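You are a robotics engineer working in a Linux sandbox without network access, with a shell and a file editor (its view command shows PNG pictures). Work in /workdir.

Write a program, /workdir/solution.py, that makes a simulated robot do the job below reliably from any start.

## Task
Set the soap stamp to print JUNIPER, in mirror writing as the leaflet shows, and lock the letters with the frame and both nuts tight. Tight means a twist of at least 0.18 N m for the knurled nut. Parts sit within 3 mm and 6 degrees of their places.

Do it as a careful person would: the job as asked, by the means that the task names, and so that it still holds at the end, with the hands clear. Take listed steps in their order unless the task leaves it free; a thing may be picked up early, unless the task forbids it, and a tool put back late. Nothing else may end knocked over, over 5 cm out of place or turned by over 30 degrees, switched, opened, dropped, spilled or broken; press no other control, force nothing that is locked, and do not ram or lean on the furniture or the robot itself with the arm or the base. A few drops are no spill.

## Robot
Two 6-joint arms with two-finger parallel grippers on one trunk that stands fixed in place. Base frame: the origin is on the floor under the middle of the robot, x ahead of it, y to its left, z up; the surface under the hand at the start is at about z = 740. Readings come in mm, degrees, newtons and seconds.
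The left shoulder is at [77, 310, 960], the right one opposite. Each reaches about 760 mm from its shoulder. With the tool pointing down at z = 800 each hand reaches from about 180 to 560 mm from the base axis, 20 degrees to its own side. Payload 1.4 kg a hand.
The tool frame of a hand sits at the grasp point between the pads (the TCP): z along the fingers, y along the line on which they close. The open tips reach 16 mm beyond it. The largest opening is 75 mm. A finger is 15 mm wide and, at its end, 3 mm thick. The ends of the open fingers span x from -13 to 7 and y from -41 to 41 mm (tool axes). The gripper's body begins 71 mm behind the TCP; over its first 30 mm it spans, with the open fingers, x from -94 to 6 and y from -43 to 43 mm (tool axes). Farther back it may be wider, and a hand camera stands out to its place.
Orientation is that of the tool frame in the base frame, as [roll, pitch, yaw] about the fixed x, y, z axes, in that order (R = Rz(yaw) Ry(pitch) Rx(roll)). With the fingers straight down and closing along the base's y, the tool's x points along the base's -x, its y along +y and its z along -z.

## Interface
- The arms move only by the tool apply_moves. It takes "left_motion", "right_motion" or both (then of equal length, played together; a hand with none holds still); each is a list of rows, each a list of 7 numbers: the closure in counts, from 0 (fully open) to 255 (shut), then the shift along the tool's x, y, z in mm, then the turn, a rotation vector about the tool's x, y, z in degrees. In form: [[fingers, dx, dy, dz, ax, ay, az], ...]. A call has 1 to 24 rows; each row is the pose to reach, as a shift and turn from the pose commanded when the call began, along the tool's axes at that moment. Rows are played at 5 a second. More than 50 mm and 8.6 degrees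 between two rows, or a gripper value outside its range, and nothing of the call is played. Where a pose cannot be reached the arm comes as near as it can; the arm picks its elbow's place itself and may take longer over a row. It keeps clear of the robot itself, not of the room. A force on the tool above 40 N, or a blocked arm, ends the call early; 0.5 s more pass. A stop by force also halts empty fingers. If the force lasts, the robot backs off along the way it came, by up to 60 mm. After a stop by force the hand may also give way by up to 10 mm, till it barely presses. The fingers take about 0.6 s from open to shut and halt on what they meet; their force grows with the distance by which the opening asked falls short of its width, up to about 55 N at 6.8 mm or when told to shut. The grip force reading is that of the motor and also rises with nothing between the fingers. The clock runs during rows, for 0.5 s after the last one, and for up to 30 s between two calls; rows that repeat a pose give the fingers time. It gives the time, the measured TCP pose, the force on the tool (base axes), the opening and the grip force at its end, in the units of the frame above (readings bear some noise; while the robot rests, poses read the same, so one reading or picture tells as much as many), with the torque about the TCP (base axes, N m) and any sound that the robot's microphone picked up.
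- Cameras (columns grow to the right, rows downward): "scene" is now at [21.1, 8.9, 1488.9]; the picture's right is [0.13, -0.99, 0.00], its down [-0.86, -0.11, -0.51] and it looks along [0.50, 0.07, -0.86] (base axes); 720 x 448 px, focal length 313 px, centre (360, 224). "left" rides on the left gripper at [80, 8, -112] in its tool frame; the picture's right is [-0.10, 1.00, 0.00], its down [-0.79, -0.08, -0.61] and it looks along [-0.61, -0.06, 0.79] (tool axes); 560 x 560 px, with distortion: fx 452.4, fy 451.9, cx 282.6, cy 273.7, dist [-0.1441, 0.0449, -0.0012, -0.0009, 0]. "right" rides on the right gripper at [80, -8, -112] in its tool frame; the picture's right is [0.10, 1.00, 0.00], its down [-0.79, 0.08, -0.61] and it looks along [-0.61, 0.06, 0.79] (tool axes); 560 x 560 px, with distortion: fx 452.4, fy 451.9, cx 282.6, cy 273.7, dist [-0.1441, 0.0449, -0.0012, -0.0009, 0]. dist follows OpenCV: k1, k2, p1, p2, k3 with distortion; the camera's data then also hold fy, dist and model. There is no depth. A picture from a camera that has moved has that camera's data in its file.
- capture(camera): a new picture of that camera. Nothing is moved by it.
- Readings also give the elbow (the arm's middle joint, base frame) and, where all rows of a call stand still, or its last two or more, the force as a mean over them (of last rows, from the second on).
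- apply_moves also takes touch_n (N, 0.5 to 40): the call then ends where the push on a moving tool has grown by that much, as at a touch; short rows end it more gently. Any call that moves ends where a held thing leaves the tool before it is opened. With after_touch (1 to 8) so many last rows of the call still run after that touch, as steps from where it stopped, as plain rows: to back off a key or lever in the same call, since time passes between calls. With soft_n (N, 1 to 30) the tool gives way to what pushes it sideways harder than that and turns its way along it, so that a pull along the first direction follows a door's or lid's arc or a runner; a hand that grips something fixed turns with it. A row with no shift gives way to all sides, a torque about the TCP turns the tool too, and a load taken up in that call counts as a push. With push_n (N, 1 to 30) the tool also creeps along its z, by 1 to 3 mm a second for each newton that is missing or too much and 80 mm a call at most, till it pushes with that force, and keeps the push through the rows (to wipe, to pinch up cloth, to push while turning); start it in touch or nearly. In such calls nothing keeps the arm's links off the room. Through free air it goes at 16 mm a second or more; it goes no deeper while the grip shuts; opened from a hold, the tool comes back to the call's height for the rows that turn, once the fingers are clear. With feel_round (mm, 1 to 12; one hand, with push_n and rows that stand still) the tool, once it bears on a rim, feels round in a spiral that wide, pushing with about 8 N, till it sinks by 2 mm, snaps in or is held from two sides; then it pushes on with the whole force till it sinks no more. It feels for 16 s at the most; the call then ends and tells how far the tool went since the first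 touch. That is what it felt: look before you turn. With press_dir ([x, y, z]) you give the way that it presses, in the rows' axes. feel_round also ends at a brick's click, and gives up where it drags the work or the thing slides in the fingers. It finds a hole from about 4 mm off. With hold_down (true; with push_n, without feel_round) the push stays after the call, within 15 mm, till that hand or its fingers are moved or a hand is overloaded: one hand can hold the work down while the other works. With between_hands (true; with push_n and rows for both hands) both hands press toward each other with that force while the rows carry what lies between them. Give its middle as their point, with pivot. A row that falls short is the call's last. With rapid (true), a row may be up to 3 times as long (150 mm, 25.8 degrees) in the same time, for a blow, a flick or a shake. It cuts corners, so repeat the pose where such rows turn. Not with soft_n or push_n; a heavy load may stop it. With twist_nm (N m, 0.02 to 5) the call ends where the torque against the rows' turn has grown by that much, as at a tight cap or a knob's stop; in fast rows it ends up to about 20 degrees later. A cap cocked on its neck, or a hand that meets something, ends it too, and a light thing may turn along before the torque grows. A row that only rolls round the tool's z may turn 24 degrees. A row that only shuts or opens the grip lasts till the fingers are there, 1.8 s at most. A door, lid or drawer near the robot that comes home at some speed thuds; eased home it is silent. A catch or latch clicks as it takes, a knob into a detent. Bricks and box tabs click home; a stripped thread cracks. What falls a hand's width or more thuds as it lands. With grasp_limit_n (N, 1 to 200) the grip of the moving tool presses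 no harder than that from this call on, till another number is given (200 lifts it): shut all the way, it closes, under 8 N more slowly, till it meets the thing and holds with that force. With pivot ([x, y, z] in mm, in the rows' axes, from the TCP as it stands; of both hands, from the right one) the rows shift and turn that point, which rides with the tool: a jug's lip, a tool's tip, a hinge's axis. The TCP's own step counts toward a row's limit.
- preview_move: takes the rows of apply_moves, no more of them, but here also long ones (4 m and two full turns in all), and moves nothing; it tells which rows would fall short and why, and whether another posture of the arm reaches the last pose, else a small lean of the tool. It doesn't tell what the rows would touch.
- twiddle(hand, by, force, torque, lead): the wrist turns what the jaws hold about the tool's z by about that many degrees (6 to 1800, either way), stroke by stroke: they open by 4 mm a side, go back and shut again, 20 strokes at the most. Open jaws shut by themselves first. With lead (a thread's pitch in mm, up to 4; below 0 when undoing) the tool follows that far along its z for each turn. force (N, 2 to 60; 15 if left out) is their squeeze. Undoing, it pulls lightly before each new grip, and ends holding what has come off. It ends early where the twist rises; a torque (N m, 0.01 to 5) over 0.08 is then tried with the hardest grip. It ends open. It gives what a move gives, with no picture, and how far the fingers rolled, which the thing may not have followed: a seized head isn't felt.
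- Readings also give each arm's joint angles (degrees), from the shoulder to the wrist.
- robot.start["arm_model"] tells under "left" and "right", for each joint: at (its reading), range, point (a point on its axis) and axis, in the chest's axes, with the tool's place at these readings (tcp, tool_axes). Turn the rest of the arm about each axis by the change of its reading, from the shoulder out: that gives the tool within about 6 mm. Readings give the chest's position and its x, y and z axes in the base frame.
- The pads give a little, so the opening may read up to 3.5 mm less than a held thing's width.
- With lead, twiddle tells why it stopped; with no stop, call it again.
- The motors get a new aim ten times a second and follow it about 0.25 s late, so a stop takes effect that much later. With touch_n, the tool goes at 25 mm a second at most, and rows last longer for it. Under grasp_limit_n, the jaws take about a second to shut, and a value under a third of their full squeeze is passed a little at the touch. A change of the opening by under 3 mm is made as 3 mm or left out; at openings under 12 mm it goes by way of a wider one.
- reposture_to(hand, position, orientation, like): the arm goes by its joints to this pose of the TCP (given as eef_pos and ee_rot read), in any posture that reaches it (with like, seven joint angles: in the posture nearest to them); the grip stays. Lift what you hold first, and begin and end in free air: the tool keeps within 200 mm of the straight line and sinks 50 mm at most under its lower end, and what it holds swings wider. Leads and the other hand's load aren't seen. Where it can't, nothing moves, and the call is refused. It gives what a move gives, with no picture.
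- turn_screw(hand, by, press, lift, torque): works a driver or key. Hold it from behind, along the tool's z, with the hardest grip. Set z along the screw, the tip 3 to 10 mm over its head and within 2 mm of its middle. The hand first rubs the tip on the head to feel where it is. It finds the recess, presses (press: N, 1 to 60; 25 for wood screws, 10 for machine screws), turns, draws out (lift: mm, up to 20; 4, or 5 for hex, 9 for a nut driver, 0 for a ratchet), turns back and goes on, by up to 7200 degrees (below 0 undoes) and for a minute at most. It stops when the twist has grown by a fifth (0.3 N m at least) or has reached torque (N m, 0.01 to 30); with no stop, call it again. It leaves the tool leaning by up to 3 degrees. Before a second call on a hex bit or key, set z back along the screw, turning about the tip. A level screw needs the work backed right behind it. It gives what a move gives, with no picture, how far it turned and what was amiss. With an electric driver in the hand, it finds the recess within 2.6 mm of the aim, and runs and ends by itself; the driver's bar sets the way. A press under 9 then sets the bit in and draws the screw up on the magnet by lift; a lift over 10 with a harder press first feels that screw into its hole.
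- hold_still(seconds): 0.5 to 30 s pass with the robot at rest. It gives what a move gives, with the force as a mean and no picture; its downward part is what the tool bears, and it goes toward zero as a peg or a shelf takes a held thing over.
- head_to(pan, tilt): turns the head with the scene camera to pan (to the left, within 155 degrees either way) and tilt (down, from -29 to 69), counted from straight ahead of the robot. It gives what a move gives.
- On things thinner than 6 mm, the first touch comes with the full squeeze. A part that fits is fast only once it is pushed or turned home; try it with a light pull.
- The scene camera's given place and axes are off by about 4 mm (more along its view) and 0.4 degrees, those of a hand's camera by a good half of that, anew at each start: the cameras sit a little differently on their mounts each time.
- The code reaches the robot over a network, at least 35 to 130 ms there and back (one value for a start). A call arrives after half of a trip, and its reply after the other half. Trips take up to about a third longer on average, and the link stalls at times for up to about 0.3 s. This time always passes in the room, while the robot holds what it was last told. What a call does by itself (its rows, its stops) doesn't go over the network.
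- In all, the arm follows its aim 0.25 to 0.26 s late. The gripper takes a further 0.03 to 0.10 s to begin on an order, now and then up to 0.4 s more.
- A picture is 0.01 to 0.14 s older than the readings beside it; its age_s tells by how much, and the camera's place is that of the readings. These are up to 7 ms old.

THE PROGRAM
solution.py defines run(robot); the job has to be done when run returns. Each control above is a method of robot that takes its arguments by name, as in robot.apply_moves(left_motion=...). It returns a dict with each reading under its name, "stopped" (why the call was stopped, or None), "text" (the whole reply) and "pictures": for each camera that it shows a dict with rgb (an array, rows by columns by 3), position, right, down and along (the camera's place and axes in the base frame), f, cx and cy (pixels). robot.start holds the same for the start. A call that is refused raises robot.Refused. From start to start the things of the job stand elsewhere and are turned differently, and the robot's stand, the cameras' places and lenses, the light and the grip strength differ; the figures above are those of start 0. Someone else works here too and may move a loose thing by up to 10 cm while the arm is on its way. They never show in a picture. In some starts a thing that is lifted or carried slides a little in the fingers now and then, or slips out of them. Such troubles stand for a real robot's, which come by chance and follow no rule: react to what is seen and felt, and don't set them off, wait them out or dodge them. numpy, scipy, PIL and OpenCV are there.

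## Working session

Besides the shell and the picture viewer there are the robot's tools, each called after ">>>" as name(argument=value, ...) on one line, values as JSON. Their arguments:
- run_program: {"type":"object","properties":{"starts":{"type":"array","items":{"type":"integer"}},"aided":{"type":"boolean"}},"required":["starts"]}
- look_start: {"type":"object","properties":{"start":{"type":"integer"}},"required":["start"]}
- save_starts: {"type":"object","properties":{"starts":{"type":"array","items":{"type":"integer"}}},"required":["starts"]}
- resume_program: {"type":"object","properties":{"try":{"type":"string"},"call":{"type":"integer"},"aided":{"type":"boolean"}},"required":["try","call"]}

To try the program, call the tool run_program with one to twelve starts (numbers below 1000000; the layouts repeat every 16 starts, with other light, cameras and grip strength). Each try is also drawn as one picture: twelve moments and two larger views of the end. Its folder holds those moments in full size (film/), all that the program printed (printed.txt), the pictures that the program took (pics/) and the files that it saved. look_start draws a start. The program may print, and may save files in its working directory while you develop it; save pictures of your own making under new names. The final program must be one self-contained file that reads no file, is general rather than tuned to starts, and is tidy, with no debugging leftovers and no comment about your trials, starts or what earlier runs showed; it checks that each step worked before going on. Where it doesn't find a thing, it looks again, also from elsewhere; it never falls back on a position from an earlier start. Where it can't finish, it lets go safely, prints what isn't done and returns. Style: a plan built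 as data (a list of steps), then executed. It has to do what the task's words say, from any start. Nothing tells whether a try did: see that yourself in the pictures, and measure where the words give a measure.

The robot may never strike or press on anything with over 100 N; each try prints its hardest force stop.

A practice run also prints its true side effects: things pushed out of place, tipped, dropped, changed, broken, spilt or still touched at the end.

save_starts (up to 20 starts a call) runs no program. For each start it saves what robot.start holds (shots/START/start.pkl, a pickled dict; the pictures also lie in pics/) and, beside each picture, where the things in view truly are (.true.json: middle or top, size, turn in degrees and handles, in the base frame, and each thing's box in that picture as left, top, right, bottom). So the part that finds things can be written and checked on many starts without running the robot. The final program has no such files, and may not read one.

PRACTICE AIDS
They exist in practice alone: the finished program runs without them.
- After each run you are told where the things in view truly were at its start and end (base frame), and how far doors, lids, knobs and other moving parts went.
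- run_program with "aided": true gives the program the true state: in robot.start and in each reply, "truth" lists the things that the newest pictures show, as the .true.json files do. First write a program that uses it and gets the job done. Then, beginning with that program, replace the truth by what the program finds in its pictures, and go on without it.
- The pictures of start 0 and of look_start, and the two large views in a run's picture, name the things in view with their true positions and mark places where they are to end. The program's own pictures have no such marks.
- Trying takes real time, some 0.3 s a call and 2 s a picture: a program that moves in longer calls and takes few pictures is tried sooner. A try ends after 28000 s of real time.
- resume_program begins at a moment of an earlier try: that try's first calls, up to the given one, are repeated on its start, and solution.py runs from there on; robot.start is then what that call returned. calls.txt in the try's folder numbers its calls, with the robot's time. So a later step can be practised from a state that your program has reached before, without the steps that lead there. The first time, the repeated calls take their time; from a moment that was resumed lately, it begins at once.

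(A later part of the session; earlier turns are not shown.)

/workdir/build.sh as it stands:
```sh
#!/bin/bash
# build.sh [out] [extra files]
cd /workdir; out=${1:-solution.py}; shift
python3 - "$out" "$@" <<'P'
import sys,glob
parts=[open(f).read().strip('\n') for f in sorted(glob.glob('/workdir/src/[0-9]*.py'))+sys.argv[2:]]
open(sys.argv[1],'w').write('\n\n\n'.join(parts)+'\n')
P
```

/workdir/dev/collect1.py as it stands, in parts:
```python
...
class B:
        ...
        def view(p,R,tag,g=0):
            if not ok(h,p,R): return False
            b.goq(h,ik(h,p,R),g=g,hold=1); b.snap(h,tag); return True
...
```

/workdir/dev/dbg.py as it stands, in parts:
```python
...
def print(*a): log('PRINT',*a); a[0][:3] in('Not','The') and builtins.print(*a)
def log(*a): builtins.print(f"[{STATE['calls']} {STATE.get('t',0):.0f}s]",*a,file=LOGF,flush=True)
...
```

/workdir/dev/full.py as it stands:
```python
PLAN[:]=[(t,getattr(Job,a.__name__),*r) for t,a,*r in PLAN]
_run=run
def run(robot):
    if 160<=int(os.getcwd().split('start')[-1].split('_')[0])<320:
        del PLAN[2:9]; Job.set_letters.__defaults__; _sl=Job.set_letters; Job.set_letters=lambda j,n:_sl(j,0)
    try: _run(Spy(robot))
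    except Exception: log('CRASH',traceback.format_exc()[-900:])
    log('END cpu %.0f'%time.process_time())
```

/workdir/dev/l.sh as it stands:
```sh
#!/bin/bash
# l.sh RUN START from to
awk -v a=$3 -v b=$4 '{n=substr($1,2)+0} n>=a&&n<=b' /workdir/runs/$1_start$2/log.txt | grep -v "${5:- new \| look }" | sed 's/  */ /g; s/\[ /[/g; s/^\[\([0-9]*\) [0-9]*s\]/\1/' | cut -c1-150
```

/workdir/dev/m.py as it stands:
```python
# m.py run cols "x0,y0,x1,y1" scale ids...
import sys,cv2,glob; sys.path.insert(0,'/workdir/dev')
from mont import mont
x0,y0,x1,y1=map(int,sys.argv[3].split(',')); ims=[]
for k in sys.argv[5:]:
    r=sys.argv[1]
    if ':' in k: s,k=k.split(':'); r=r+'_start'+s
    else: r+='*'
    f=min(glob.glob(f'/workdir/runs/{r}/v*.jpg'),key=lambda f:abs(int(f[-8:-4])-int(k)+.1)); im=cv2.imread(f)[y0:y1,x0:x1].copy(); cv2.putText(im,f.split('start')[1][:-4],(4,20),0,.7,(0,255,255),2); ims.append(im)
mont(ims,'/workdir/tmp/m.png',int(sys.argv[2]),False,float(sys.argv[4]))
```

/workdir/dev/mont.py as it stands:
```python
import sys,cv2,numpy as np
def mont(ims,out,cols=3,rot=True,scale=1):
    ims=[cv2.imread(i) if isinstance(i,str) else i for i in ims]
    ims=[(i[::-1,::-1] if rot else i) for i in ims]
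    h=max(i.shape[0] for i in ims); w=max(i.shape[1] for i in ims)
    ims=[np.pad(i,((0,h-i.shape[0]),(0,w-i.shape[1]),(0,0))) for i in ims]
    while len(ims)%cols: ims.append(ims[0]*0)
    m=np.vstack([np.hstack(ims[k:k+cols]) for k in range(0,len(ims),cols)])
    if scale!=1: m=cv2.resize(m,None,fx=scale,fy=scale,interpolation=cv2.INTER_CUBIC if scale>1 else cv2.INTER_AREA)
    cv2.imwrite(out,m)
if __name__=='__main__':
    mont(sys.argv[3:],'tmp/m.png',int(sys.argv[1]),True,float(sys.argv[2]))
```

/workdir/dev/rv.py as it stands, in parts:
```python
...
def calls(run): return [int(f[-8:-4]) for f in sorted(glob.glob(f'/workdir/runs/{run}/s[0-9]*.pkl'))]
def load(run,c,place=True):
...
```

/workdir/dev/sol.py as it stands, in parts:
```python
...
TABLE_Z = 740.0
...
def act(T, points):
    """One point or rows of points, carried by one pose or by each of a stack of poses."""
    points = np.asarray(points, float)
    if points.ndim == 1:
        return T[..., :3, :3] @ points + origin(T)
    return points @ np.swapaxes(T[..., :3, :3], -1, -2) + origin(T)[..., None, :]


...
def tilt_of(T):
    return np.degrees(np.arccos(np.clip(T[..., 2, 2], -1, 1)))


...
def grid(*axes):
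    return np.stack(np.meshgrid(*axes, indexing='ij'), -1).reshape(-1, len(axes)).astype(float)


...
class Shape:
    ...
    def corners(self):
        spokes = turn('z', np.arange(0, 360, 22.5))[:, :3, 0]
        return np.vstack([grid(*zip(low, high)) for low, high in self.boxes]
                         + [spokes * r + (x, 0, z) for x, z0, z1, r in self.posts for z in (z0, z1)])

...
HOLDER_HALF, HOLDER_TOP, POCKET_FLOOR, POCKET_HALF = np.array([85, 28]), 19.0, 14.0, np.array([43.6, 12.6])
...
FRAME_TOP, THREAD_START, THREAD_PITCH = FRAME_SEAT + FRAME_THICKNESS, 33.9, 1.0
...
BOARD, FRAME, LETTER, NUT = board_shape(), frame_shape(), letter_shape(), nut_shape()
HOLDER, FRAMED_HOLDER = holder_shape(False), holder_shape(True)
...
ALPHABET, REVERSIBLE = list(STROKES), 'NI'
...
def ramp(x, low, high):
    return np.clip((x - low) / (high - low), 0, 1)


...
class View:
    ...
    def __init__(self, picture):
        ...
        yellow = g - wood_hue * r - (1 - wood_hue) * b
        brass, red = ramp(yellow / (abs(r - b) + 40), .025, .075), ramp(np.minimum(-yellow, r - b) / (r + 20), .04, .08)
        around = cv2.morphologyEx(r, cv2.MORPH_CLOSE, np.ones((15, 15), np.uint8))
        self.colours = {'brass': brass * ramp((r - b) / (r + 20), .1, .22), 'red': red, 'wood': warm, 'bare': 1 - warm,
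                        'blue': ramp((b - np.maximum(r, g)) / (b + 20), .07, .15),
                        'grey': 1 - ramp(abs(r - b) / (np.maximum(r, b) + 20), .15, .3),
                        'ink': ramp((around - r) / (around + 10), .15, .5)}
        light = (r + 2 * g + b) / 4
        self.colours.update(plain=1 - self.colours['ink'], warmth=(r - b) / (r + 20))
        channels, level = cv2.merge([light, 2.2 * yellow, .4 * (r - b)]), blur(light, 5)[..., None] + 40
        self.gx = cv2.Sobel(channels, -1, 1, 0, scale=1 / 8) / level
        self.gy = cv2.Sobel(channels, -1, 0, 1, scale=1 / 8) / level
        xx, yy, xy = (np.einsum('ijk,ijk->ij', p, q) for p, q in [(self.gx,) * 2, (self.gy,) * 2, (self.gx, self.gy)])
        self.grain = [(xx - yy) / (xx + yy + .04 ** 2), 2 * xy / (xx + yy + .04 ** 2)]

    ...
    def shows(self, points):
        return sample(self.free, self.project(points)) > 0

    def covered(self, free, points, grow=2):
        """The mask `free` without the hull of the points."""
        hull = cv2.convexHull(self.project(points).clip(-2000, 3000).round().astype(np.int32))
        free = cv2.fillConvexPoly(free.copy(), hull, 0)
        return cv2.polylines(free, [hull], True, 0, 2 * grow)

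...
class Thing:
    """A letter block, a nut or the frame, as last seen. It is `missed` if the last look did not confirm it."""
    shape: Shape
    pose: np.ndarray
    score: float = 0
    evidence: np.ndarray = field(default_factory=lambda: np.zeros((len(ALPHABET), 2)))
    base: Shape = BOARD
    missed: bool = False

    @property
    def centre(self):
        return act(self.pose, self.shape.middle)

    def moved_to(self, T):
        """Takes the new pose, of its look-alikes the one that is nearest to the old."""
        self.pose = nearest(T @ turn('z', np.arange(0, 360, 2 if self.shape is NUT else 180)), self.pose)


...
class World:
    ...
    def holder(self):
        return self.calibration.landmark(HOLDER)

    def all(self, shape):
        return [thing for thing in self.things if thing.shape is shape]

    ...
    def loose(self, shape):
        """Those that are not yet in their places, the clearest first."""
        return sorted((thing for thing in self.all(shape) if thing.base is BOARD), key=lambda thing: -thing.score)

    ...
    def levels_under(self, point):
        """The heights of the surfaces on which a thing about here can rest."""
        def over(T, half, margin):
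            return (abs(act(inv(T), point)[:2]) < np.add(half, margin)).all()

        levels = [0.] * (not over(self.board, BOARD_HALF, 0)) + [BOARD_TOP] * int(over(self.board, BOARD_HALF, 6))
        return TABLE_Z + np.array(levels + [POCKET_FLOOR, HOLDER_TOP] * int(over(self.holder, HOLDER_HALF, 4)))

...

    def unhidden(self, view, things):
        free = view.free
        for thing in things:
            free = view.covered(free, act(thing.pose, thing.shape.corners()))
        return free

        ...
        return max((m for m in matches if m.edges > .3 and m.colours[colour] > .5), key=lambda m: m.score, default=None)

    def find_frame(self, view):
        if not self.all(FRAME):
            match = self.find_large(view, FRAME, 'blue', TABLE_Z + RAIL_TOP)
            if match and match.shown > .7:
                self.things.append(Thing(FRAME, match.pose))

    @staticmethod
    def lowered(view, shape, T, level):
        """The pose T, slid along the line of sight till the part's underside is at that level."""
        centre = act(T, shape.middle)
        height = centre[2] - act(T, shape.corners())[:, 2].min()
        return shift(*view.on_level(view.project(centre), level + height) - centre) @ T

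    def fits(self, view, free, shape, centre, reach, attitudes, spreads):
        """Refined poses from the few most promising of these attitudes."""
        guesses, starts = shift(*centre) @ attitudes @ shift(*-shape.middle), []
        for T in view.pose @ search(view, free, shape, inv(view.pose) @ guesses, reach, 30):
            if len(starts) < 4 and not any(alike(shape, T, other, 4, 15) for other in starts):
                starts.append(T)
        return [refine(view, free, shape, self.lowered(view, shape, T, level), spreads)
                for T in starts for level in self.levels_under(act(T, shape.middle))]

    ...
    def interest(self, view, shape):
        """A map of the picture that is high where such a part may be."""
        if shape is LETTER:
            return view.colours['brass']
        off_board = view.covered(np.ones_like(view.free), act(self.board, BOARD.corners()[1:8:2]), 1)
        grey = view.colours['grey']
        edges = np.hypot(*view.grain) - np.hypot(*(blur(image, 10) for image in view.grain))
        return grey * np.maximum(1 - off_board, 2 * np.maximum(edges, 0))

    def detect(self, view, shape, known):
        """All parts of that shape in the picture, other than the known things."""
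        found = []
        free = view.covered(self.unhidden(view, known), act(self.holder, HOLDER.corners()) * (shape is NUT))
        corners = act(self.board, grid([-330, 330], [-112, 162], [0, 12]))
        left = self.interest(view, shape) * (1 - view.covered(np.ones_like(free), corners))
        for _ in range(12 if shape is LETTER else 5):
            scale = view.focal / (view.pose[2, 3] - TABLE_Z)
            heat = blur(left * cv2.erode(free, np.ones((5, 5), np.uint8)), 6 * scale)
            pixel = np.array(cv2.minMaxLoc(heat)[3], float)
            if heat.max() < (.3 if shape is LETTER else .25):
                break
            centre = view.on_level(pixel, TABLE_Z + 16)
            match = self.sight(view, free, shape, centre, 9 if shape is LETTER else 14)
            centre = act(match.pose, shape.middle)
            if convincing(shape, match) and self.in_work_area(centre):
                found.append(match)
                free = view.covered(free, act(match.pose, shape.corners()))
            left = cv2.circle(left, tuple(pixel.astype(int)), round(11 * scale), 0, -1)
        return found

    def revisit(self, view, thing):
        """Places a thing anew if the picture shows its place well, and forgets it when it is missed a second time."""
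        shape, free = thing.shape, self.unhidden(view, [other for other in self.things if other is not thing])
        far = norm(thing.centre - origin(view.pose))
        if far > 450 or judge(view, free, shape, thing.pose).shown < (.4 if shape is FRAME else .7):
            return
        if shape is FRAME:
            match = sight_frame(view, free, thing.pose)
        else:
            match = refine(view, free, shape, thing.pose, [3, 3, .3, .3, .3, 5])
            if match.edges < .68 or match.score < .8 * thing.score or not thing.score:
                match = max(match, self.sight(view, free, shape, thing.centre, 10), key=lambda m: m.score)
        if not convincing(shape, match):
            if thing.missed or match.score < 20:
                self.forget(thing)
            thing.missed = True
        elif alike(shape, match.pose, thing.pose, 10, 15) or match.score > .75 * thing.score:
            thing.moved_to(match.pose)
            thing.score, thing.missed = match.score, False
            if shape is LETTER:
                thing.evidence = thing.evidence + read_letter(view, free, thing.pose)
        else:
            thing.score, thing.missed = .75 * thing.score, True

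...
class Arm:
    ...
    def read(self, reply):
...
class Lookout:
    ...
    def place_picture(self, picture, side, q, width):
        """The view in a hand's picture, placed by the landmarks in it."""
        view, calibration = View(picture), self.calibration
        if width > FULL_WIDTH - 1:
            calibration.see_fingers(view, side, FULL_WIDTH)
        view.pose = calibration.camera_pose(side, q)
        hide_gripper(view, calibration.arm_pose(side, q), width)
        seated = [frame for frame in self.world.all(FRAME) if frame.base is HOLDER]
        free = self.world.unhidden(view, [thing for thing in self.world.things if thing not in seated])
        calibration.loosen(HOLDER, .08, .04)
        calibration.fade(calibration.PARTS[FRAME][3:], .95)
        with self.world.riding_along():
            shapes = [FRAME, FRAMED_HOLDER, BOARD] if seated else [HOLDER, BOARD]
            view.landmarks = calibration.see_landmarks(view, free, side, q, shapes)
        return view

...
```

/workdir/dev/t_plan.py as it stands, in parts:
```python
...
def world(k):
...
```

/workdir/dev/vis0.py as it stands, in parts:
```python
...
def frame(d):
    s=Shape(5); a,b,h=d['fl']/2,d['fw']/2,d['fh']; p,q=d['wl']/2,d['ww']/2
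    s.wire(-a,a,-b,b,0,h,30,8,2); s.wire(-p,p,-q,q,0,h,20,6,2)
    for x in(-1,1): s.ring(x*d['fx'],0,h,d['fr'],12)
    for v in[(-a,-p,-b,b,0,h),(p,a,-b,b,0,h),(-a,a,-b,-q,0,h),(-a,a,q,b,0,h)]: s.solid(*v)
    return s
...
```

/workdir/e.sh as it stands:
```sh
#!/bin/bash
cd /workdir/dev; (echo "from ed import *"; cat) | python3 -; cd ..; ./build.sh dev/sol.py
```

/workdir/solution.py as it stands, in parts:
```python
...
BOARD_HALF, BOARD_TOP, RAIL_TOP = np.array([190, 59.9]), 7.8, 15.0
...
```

```bash
cd /workdir && ls runs/030_start413/v0[45]*.jpg | sed 's/.*v0//; s/.jpg//' | tr '\n' ' '; python3 dev/m.py 030 4 0,0,1120,1000 .42 413:384 413:481 413:486 413:490 413:495 413:500 413:505 413:515 413:520 413:525 413:530 413:535; grep -n "R" runs/030_start409/log.txt | grep -v "PRINT\|RUN\|FRAME" | cut -c1-170 | head -30
```

```text
401 405 410 477 480 484 487 489 492 495 498 500 503 505 511 513 515 518 520 523 526 528 530 536 541 545 548 551 556 562 564 568 572 577 187:[450 960s]    glyph R [-0.8 -0. ] False 0.23/1.48
196:[460 975s]    glyph R [-0.8 -0. ] False 0.23/1.25
199:[463 979s]    glyph R [0.8 0.4] False 0.30/1.65
201:[468 992s]    glyph R [0.8 0.4] False 0.31/1.82
203:[473 1006s]    glyph R [ 0.8 -0.4] False 0.26/1.13
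205:[475 1009s]    glyph R [0.8 0.4] False 0.31/1.72
206:[475 1009s] SETBACK letter R is not in its place
210:[492 1064s] pick R [598.3 100.4 766.4] tilt 0 left blind 0.0 [-5.5 -0.  17. ] 18 lean 30 direct
216:[509 1102s] pick R [502.1 188.  760.5] tilt 0 left blind 0.0 [-5.5  0.  17. ] 18 lean 22 direct
219:[519 1127s]    glyph R [ 0. -0.] True 1.42/0.61
226:[527 1141s]    glyph R [ 0. -0.] True 1.51/0.65
229:[530 1144s]    glyph R [ 1.2 -0.4] True 1.63/0.77
230:[530 1144s] SET R [-36.2] [[598.0, 61.0, 760.0]] j[37 -1 26]/0 u[25 -1 26]/0 n[13 -1 26]/0 i[ 1 -1 26]/0 p[-10  -1  26]/0 e[-22  -1  26]/0 r[-35  -1  26]/0 cpu 270
238:[533 1156s]    glyph R [ 1.2 -0.4] True 1.98/0.85
323:[1000 2131s]    glyph R [ 1.2 -0.4] True 1.55/0.74
```

View /workdir/tmp/m.png

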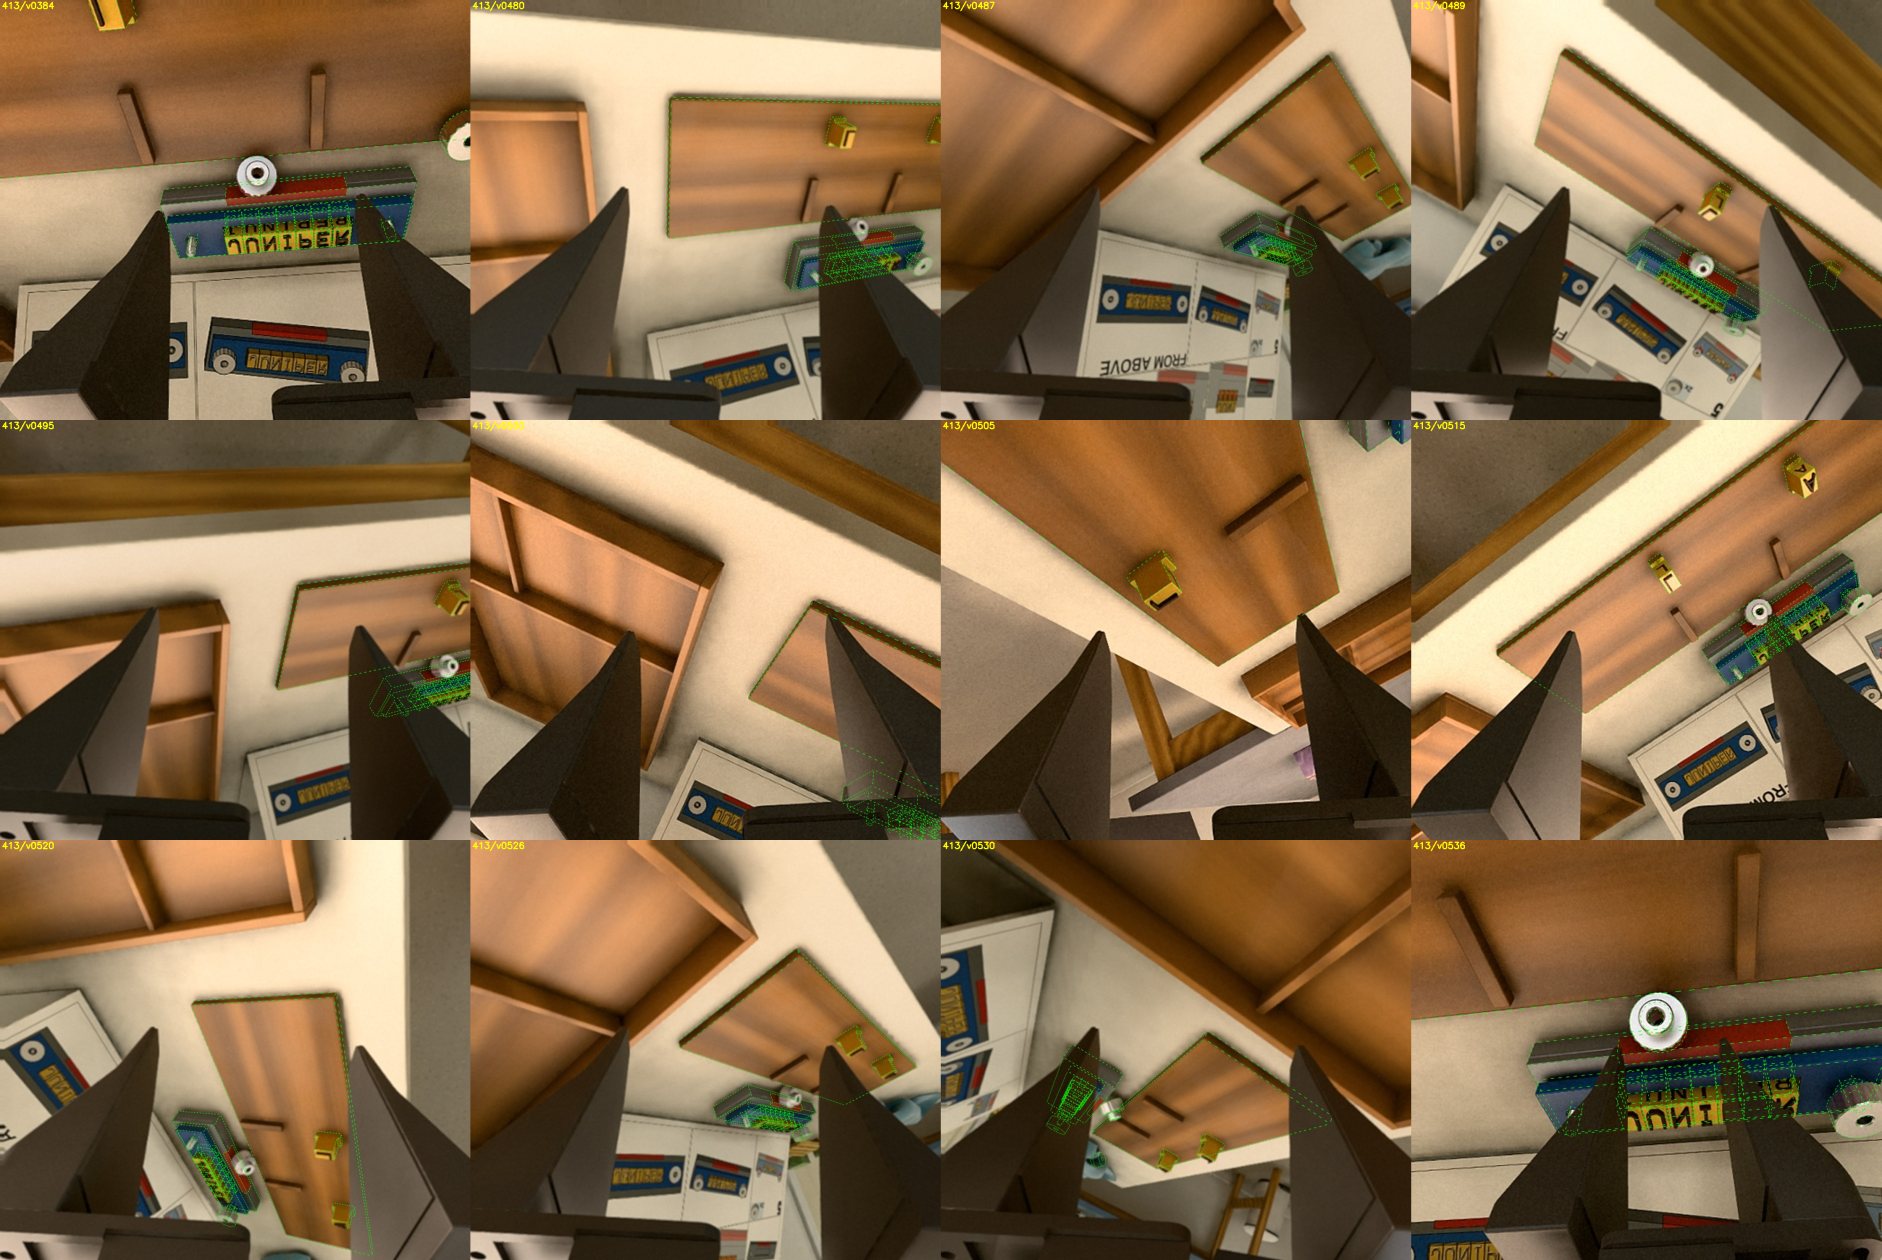

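```bash
cd /workdir && sed -n 104,200p src/20_shapes.py; cat dev/both.sh; cat dev/t_nut.py | head -40
```

```text
        which, index = np.nonzero(~self.hides(pieces[..., :3], eyes))
        return pieces[which, index], which


BOARD_HALF, BOARD_TOP, RAIL_TOP = np.array([190, 59.9]), 7.8, 15.0
HOLDER_HALF, HOLDER_TOP, POCKET_FLOOR, POCKET_HALF = np.array([85, 28]), 19.0, 14.0, np.array([43.6, 12.6])
STUD_X, STUD_TOP = 68.0, 41.0
FRAME_SEAT, FRAME_THICKNESS, NUT_RADIUS, NUT_HEIGHT = 19.7, 8.0, 12.7, 20.0
FRAME_TOP, THREAD_START, THREAD_PITCH = FRAME_SEAT + FRAME_THICKNESS, 33.9, 1.0
RAILS = shift(0, 31, RAIL_TOP)


def board_shape():
    shape, (x, y) = Shape(6, BOARD_TOP), BOARD_HALF
    shape.box(-x, x, -y, y, 0, BOARD_TOP).cage(x, y, .6, BOARD_TOP)
    shape.patches = [('warmth', grid(np.linspace(-x, x, 9), [-y, y], [.6, BOARD_TOP]))]
    for rail in (-55, 55):
        shape.box(rail - 4, rail + 4, 7, 55, 0, RAIL_TOP)
    shape.paint('wood', grid(np.linspace(2 - x, x - 2, 20), np.linspace(2 - y, y - 2, 6), [BOARD_TOP]), (0, 0, 4000))
    shape.paint('bare', np.r_[grid(np.linspace(-x, x, 24), [-y - 5, y + 5], [4]),
                              grid([-x - 5, x + 5], np.linspace(-y, y, 8), [4])], (0, 0, 4000))
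    return shape


def holder_shape(framed):
    shape, deck = Shape(4, HOLDER_TOP), FRAME_TOP if framed else HOLDER_TOP
    shape.box(-85, 85, -28, 28, 0, POCKET_FLOOR).walls(85, 28, *POCKET_HALF, 0, HOLDER_TOP)
    shape.cage(85, 28, 2.5, HOLDER_TOP - .1)
    shape.patches = [('warmth', np.r_[grid([-40, 40], [-28.4, -22], [HOLDER_TOP + .4]), grid([-40, 40], [-28.4], [6])])]
    shape.edges = shape.edges[(abs(shape.edges[:, :3] - (0, -28, HOLDER_TOP)) > (40, 1, 1)).any(1)]
    shape.rectangle(40, -28.4, -22, HOLDER_TOP + .4)
    for a, b in itertools.pairwise([(-40, HOLDER_TOP), (-40, 6), (40, 6), (40, HOLDER_TOP)]):
        shape.line((a[0], -28.4, a[1]), (b[0], -28.4, b[1]))
    if framed:
        shape.box(-83, 83, -19, 19, 0, deck)
    else:
        shape.cage(*POCKET_HALF, POCKET_FLOOR, HOLDER_TOP)
    for x in (-STUD_X, STUD_X):
        shape.posts.append((x, deck, STUD_TOP, 2.9))
        shape.ring(x, STUD_TOP, 2.4)
    shape.paint('red', grid(np.linspace(-38, 38, 20), [-25], [HOLDER_TOP + .4]), (0, 0, 2000))
    return shape


def frame_shape():
    shape = Shape(4, FRAME_THICKNESS / 2)
    shape.walls(82, 18, 44.2, 10.3, 0, FRAME_THICKNESS)
    shape.cage(82, 18, 0, FRAME_THICKNESS)
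    shape.cage(44.2, 10.3, 0, FRAME_THICKNESS)
    for x in (-STUD_X, STUD_X):
        shape.ring(x, FRAME_THICKNESS, 3.7)
    shape.paint('blue', grid(np.linspace(-79, 79, 20), [-14, 14], [FRAME_THICKNESS]), (0, 0, 3000))
    return shape


def letter_shape():
    shape = Shape(3, 12.5)
    shape.box(-6, 6, -12, 12, 0, 5.7).box(-6, 6, -9, 9, 0, 21.7).box(-4, 4, -6.8, 6.8, 21, 25)
    profile = [(-12, 0), (12, 0), (12, 5.7), (9, 5.7), (9, 21.7), (-9, 21.7), (-9, 5.7), (-12, 5.7)]
    for y, z in profile:
        shape.line((-5.9, y, z), (5.9, y, z))
    for s in (-1, 1):
        shape.loop([(s * 5.9, y, z) for y, z in profile])
        shape.paint('brass', grid([s * 6], [-6, 0, 6], [8.5, 14, 19]), (s * 288, 0, 0))
        shape.paint('brass', grid([s * 6], [-9, -3, 3, 9], [3]), (s * 140, 0, 0))
        shape.paint('brass', grid([-4, 4], [s * 9], [8.5, 14, 19]), (0, s * 192, 0))
        shape.paint('brass', grid([-3, 3], [s * 12], [3]), (0, s * 70, 0))
        shape.paint('brass', grid([-3, 3], [s * 10.5], [5.7]), (0, 0, 36))
    shape.paint('brass', grid([-3, 3], [-9, -3, 3, 9], [0]), (0, 0, -288))
    shape.paint('brass', grid([-4.5, 4.5], [-7.5, -2.5, 2.5, 7.5], [21.7]), (0, 0, 216))
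    shape.paint('plain', grid([-3, 0, 3], [-8, -4, 0, 4, 8], [0]), (0, 0, -400))
    shape.paint('ink', grid([-3.2, 0, 3.2], [-6, -3, 0, 3, 6], [25]), (0, 0, 400))
    for s in (-1, 1):
        shape.paint('plain', grid([s * 6], [-6, -2, 2, 6], [4, 8, 12, 16]), (s * 400, 0, 0))
        shape.paint('ink', grid([s * 4], [-5, -2.5, 0, 2.5, 5], [23.7]), (s * 150, 0, 0))
        shape.paint('ink', grid([-3, 0, 3], [s * 6.8], [23.7]), (0, s * 100, 0))
    return shape


def nut_shape():
    shape = Shape(2.2, 12)
    shape.posts += [(0, 8.3, NUT_HEIGHT, NUT_RADIUS), (0, 0, 8.3, 6.4)]
    for z, radius in [(NUT_HEIGHT, NUT_RADIUS), (8.3, NUT_RADIUS), (8.3, 6.4), (0, 6.4), (0, 3.25), (NUT_HEIGHT, 3.25)]:
        shape.ring(0, z, radius)
    spokes = turn('z', np.arange(0, 360, 30))[:, :3, 0]
    for z, rim, s in [(NUT_HEIGHT, NUT_HEIGHT, 1), (0, 8.3, -1)]:
        shape.paint('ink', spokes[::2] * 1.8 + (0, 0, z), (0, 0, s * 150))
        shape.paint('grey', spokes * 9.5 + (0, 0, rim), (0, 0, s * 450))
    for spoke in spokes:
        shape.paint('grey', spoke * NUT_RADIUS + grid([0], [0], [11, 17]), spoke * 15)
    for spoke in turn('z', np.arange(0, 360, 10))[:, :3, 0]:
        shape.paint('ribs', spoke * NUT_RADIUS + grid([0], [0], [12.5, 16]), spoke * 36)
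    return shape


BOARD, FRAME, LETTER, NUT = board_shape(), frame_shape(), letter_shape(), nut_shape()
HOLDER, FRAMED_HOLDER = holder_shape(False), holder_shape(True)
#!/bin/bash
cd /workdir; ./build.sh dev/sol.py; cd dev; f=$1; shift
python3 $f 0 "$@" > ../tmp/a.txt 2>&1 & python3 $f 1 "$@" >../tmp/b.txt 2>&1; wait; cat ../tmp/a.txt ../tmp/b.txt
from rv import *
np.set_printoptions(precision=0)
runs=[r.split('/')[-1] for r in sorted(glob.glob('/workdir/runs/023_*'))]+['022_start4','022_start6']
tp=fp=n=bad=0; out=[]
for run in runs[int(sys.argv[1])::2]:
  for c in calls(run):
    if not(c<=20 or run=='023_start9' and c>471 or run=='023_start12' and 126<c<180): continue
    w,v,d=load(run,c)
    if d['load']: continue
    if c<=20: T=[t for t in pickle.load(open('../tmp/lay.pkl','rb'))[int(run.split('start')[1])%16].values()]
    else: T=d['truth']
    b=[t for t in T if 'board' in t['name']]
    if not b: continue
    g=np.r_[w.board[:2,3]-b[0]['centre'][:2],0]
    N=[(t['centre']+g,t['tilt']) for t in T if 'nut' in t['name'] and t['centre'][2]<770]
    F=[m for m in w.detect(v,NUT,[t for t in w.things if t.shape is not NUT or t.base is HOLDER]) if m.shown>.8]
    n+=sum(v.shows(p+grid([-14,14],[-14,14],[0])).all() for p,_ in N)
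    for m in F:
        p=act(m.pose,NUT.middle); k=[t for q,t in N if norm(q-p)<9]
        if k and abs(k[0]-tilt_of(m.pose))<25: tp+=1
        else: out.append('%s:%d %s t%.0f%s s%.0f e%.2f'%(run[9:],c,act(inv(w.board),p),tilt_of(m.pose),k,m.score,m.edges)); bad+=bool(k); fp+=not k
print('visible',n,'found',tp,'wrong tilt',bad,'false',fp,*out,sep=' | ')
```

```bash
cd /workdir && cat > dev/t_nut2.py <<'E'
from rv import *
np.set_printoptions(precision=0)
runs=['030_start413','027_start15','030_start400','030_start412','030_start409','027_start3','030_start405','027_start8','030_start403','027_start1']
tp=fp=n=bad=0; out=[]; views=0; good=[]
for run in runs[int(sys.argv[1])::2]:
  L=open(f'../runs/{run}/log.txt').read().split('\n'); c0=[int(l[1:].split()[0]) for l in L if 'FRAMED' in l][0]
  cs=[c for c in calls(run) if c>c0]
  cs=[c for c in cs if 378<c<540] if '413' in run else cs[::3]+[c for c in calls(run) if 12<c<c0][::12]
  for c in cs:
    w,v,d=load(run,c)
    if d['load']: continue
    T=d['truth']; views+=1
    N=[(np.array(t['centre']),t['tilt']) for t in T if 'nut' in t['name']]
    F=[m for m in w.detect(v,NUT,[t for t in w.things if t.shape is not NUT or t.base is HOLDER]) if m.shown>.8]
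    n+=sum(v.shows(p+grid([-14,14],[-14,14],[0])).all() for p,_ in N if p[2]<770)
    for m in F:
        p=act(m.pose,NUT.middle); k=[t for q,t in N if norm(q-p)<13]
        s='%s:%d %s t%.0f%s s%.0f e%.2f'%(run[9:],c,act(inv(w.holder),p),tilt_of(m.pose),k,m.score,m.edges)
        if k and abs(k[0]-tilt_of(m.pose))<25: tp+=1; good.append('%.0f/%.2f'%(m.score,m.edges)+'*'*bool('413' in run and k[0]>20))
        else: out.append(s); bad+=bool(k); fp+=not k
print('views',views,'visible',n,'found',tp,'wrong tilt',bad,'false',fp,*out,sep=' | '); print(*good)
E
dev/both.sh t_nut2.py; ./e.sh <<'E'
rep('''        self.colours.update(plain=1 - self.colours['ink'], warmth=(r - b) / (r + 20))''','''        self.colours.update(plain=1 - self.colours['ink'], warmth=(r - b) / (r + 20),
                            bright=ramp(light / np.float32(white[1]), .65, .9))''')
rep('''        grey = view.colours['grey']
''','''        off_holder = view.covered(np.ones_like(view.free), act(self.holder, HOLDER.corners()))
        grey = view.colours['grey'] * np.maximum(off_holder, view.colours['bright'])
''')
rep('''        return grey * np.maximum(1 - off_board, 2 * np.maximum(edges, 0))''','''        return grey * np.maximum(1 - off_board, 2 * np.maximum(edges, 0))''')
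rep('''        free = view.covered(self.unhidden(view, known), act(self.holder, HOLDER.corners()) * (shape is NUT))
''','''        free = self.unhidden(view, known, shape)
''')
rep('''    def unhidden(self, view, things):
        free = view.free
        for thing in things:
            free = view.covered(free, act(thing.pose, thing.shape.corners()))
''','''    @staticmethod
    def unhidden(view, things, sought=None):
        """The picture's mask without these things. A nut can be made out even in front of the frame and the row."""
        free = view.free
        for thing in things:
            if sought is not NUT or thing.shape is NUT or thing.base is BOARD:
                free = view.covered(free, act(thing.pose, thing.shape.corners()))
''')
rep('''        shape, free = thing.shape, self.unhidden(view, [other for other in self.things if other is not thing])
''','''        shape = thing.shape
        free = self.unhidden(view, [other for other in self.things if other is not thing], shape)
''')
rep('''        return TABLE_Z + np.array(levels + [POCKET_FLOOR, HOLDER_TOP] * int(over(self.holder, HOLDER_HALF, 4)))''','''        decks = [FRAME_TOP, THREAD_START, POCKET_FLOOR + 25] if self.framed else [POCKET_FLOOR, HOLDER_TOP]
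        return TABLE_Z + np.array(levels + decks * int(over(self.holder, HOLDER_HALF, 4)))''')
rep('''    def all(self, shape):''','''    @property
    def framed(self):
        """The frame, in a list, once it lies on the holder."""
        return [frame for frame in self.all(FRAME) if frame.base is HOLDER]

    def all(self, shape):''')
rep('''        seated = [frame for frame in self.world.all(FRAME) if frame.base is HOLDER]
''','''        seated = self.world.framed
''')
E
dev/both.sh t_nut2.py
```

```text
views | 79 | visible | 29 | found | 21 | wrong tilt | 0 | false | 1 | 413:530 [-283.  -93.   15.] t119[] s84 e0.38
118/0.84 149/0.80 133/0.73 104/0.57* 95/0.55* 122/0.77 150/0.82 162/0.89 131/0.76 148/0.95 159/0.82 153/0.59 152/0.82 122/0.67 155/0.84 104/0.62 141/0.72 115/0.66 151/0.89 102/0.45 154/0.82
views | 61 | visible | 21 | found | 20 | wrong tilt | 1 | false | 0 | 15:14 [-144.  -11.   12.] t55[180] s66 e0.45
137/0.74 99/0.52 123/0.64 151/0.80 109/0.53 140/0.78 129/0.70 126/0.53 92/0.42 113/0.64 121/0.82 102/0.45 152/0.80 142/0.79 147/0.86 155/0.85 151/0.88 141/0.85 125/0.63 72/0.50
views | 79 | visible | 29 | found | 32 | wrong tilt | 2 | false | 1 | 413:489 [ 17. -35.  13.] t55[130] s121 e0.78 | 413:515 [ 16. -36.  13.] t55[130] s120 e0.90 | 413:530 [-283.  -93.   15.] t119[] s84 e0.38
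123/0.81* 118/0.84 149/0.80 121/0.79* 133/0.73 121/0.62* 169/0.86* 197/0.79* 183/0.73* 140/0.65* 114/0.78* 165/0.74* 178/0.84* 125/0.62* 102/0.58* 103/0.73* 122/0.77 150/0.82 162/0.89 131/0.76 148/0.95 159/0.82 153/0.59 152/0.82 122/0.67 155/0.84 104/0.62 141/0.72 115/0.66 151/0.89 102/0.45 154/0.82
views | 61 | visible | 21 | found | 20 | wrong tilt | 1 | false | 0 | 15:14 [-144.  -11.   12.] t55[180] s66 e0.45
137/0.74 99/0.52 123/0.64 151/0.80 109/0.53 140/0.78 129/0.70 126/0.53 92/0.42 113/0.64 121/0.82 102/0.45 152/0.80 142/0.79 147/0.86 155/0.85 151/0.88 141/0.85 125/0.63 72/0.50
```

```bash
cd /workdir && dev/l.sh 030 409 410 451 " look \|^\[[0-9]* [0-9]*s\]  *\[" | tail -14; cat > /tmp/a.py <<'E'
import sys; sys.path.insert(0,'/workdir/dev')
from rv import *
r='030_start409'; print(ALPHABET)
for c in calls(r):
    if 405<c<452:
        w,v,d=load(r,c,False)
        for t in w.loose(LETTER):
            if t.evidence.max(1).argmax() not in (7,8): print(c,t.centre.round(),round(tilt_of(t.pose)),t.evidence[[4,6]].ravel())
E
python3 /tmp/a.py; grep -h "glyph" runs/0{27,30}_*/log.txt | awk '{print $(NF-1)}' | sort | uniq -c;  grep  "glyph.*False" runs/0{27,30}_*/log.txt | grep -v start409 | sed 's/runs.//; s/.log.txt//; s/  */ /g' | head -30
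```

```text
415 SET P [-12.2] [[598.0, 61.0, 760.0]] j[37 -1 26]/0 u[25 -1 26]/0 n[13 -1 26]/0 i[1 -1 26]/0 p[-12 0 26]/0 cpu 221
415 pick E [559.4 222.8 759.6] tilt 0 left blind 0.5 [-5.5 0. 17. ] 18 lean 30 direct
422 picked 16.9
424 in hand 0.78 [-28.6 -24.7 50. 4.9 1.5 -0.1] slip [0.4 0.1 1.3] true:e d[4.4 2.2 -0.5] z803 yaw-83.0 tilt5
424 glyph E [-2. 0.4] True 1.17/0.86
434 glyph E [-1.2 -0. ] True 0.99/0.70
437 glyph P [2.8 -0. ] False 0.38/0.35
437 glyph E [0.8 -0.4] True 1.04/0.66
440 glyph P [2.4 -0.4] True 1.48/0.89
440 SET E [-24.6] [[598.0, 61.0, 760.0]] j[37 -1 26]/0 u[25 -1 26]/0 n[13 -1 26]/0 i[2 -1 26]/0 p[-10 -1 26]/0 e[-23 -1 26]/0 cpu 228
440 pick I [428. 26.1 746.2] tilt 90 left blind 1.8 [-5.5 0. 17. ] 18 lean 45 direct
447 picked 16.6
450 in hand 0.95 [-40.2 -23.7 51.4 -4.1 0.7 0.1] slip [0.6 0.2 -0.4] true:r d[3.6 4.3 0.9] z803 yaw98.0 tilt4
450 glyph R [-0.8 -0. ] False 0.23/1.48
['J', 'U', 'N', 'I', 'P', 'E', 'R', 'A', 'L']
412 [600.  76. 767.] 1 [16.36  4.47 10.94  5.62]
412 [559. 223. 760.] 0 [6.39 4.15 5.97 5.72]
412 [428.  26. 746.] 90 [18.29 22.92 25.37 24.57]
415 [560. 223. 760.] 0 [6.39 4.15 5.97 5.72]
415 [428.  26. 746.] 90 [18.29 22.92 25.37 24.57]
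419 [559. 223. 760.] 0 [6.39 4.15 5.97 5.72]
419 [428.  26. 746.] 90 [18.29 22.92 25.37 24.57]
424 [572.  89. 803.] 5 [7.13 4.55 6.69 6.46]
424 [428.  26. 746.] 90 [18.29 22.92 25.37 24.57]
426 [598.  93. 780.] 9 [7.13 4.55 6.69 6.46]
426 [428.  26. 746.] 90 [18.29 22.92 25.37 24.57]
434 [597.  86. 766.] 5 [7.13 4.55 6.69 6.46]
434 [428.  26. 746.] 90 [18.29 22.92 25.37 24.57]
437 [428.  26. 746.] 90 [18.29 22.92 25.37 24.57]
440 [428.  26. 746.] 90 [18.29 22.92 25.37 24.57]
444 [428.  26. 746.] 90 [18.29 22.92 25.37 24.57]
450 [574. 102. 804.] 4 [18.65 23.38 25.78 25.58]
     52 False
    800 True
027_start10:[198 411s] glyph R [-0.8 -0. ] False 0.59/0.58
027_start13:[272 612s] glyph I [ 2. -0.] False 0.37/0.92
027_start13:[275 615s] glyph N [-6. -0.4] False 0.38/0.36
027_start13:[275 615s] glyph I [ 1.6 -0.4] False 0.92/1.29
027_start14:[67 164s] glyph J [ 2.8 -0. ] False 0.86/0.97
027_start14:[79 186s] glyph N [ 1.6 -0. ] False 0.37/0.64
027_start14:[89 202s] glyph N [ 1.6 -0. ] False 0.19/0.30
027_start14:[92 205s] glyph N [ 2. -0.4] False 0.55/0.58
027_start14:[115 248s] glyph I [-1.6 -0. ] False 0.32/0.64
027_start14:[118 251s] glyph N [ 2.8 -0.4] False 0.44/0.52
027_start7:[130 314s] glyph N [-0.8 -0. ] False 0.36/0.79
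027_start7:[140 330s] glyph N [-0.8 -0. ] False 0.62/0.90
027_start7:[223 495s] glyph P [ 2.4 -0.4] False 0.72/0.93
027_start7:[258 561s] glyph R [-1.2 0.4] False 1.01/1.06
027_start7:[268 578s] glyph R [-1.2 0.4] False 1.02/1.12
027_start8:[108 248s] glyph N [ 0.8 -0.4] False 0.30/0.75
027_start8:[118 263s] glyph N [ 1.6 -0.4] False 0.12/0.23
027_start9:[373 782s] glyph P [ 2.4 -0.4] False 0.32/0.37
030_start400:[121 324s] glyph J [ 2.8 -0. ] False 0.85/0.89
030_start400:[192 468s] glyph I [ 1.6 -0. ] False 0.75/1.16
030_start400:[195 471s] glyph N [ 1.6 -0.4] False 0.34/0.42
030_start400:[259 598s] glyph E [ 0.8 -0. ] False 0.56/0.37
030_start405:[77 213s] glyph N [-2. -0.] False 0.40/0.47
030_start405:[87 229s] glyph N [-2.8 -0. ] False 0.31/0.39
030_start405:[90 233s] glyph N [0.8 0.4] False 0.33/0.46
030_start406:[65 169s] glyph J [ 3.2 -0. ] False 0.82/0.92
030_start406:[167 356s] glyph R [-1.2 -0. ] False 0.72/0.73
030_start406:[175 368s] glyph R [-1.2 -0. ] False 0.48/0.52
030_start407:[85 250s] glyph U [0.8 0.4] False 0.48/0.76
030_start407:[95 266s] glyph U [0.8 0.4] False 0.50/0.90
```

```bash
cd /workdir && ./e.sh <<'E'
rep('''        facing = thing.evidence[column] @ (1, -1)
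''','''        facing, margin = thing.evidence[column] @ (1, -1), .25 + .06 * thing.evidence[column].max()
''')
rep("if abs(facing) < .25 and","if abs(facing) < margin and")
rep("if total - second < .5:","if total - second < margin + .25:")
rep('''        from_edge = (abs(act(inv(self.board) @ flat.pose, shape.middle)[:2]) - BOARD_HALF).max()
        if flat.score < 40 or flat.edges > .7 and abs(from_edge) > 15:''','''        from_edge = min(abs((abs(act(inv(T) @ flat.pose, shape.middle)[:2]) - half).max())
                        for T, half in [(self.board, BOARD_HALF), (self.holder, HOLDER_HALF)])
        if flat.score < 40 or flat.edges > .7 and from_edge > 15:''')
E
./build.sh solution.py dev/dbg.py dev/full.py; (nohup sh -c 'for i in $(seq 900); do free -m | awk "/Mem/{print \$3}"; sleep 5; done' > tmp/mem.txt 2>&1 &)
```

```text
(no output)
```

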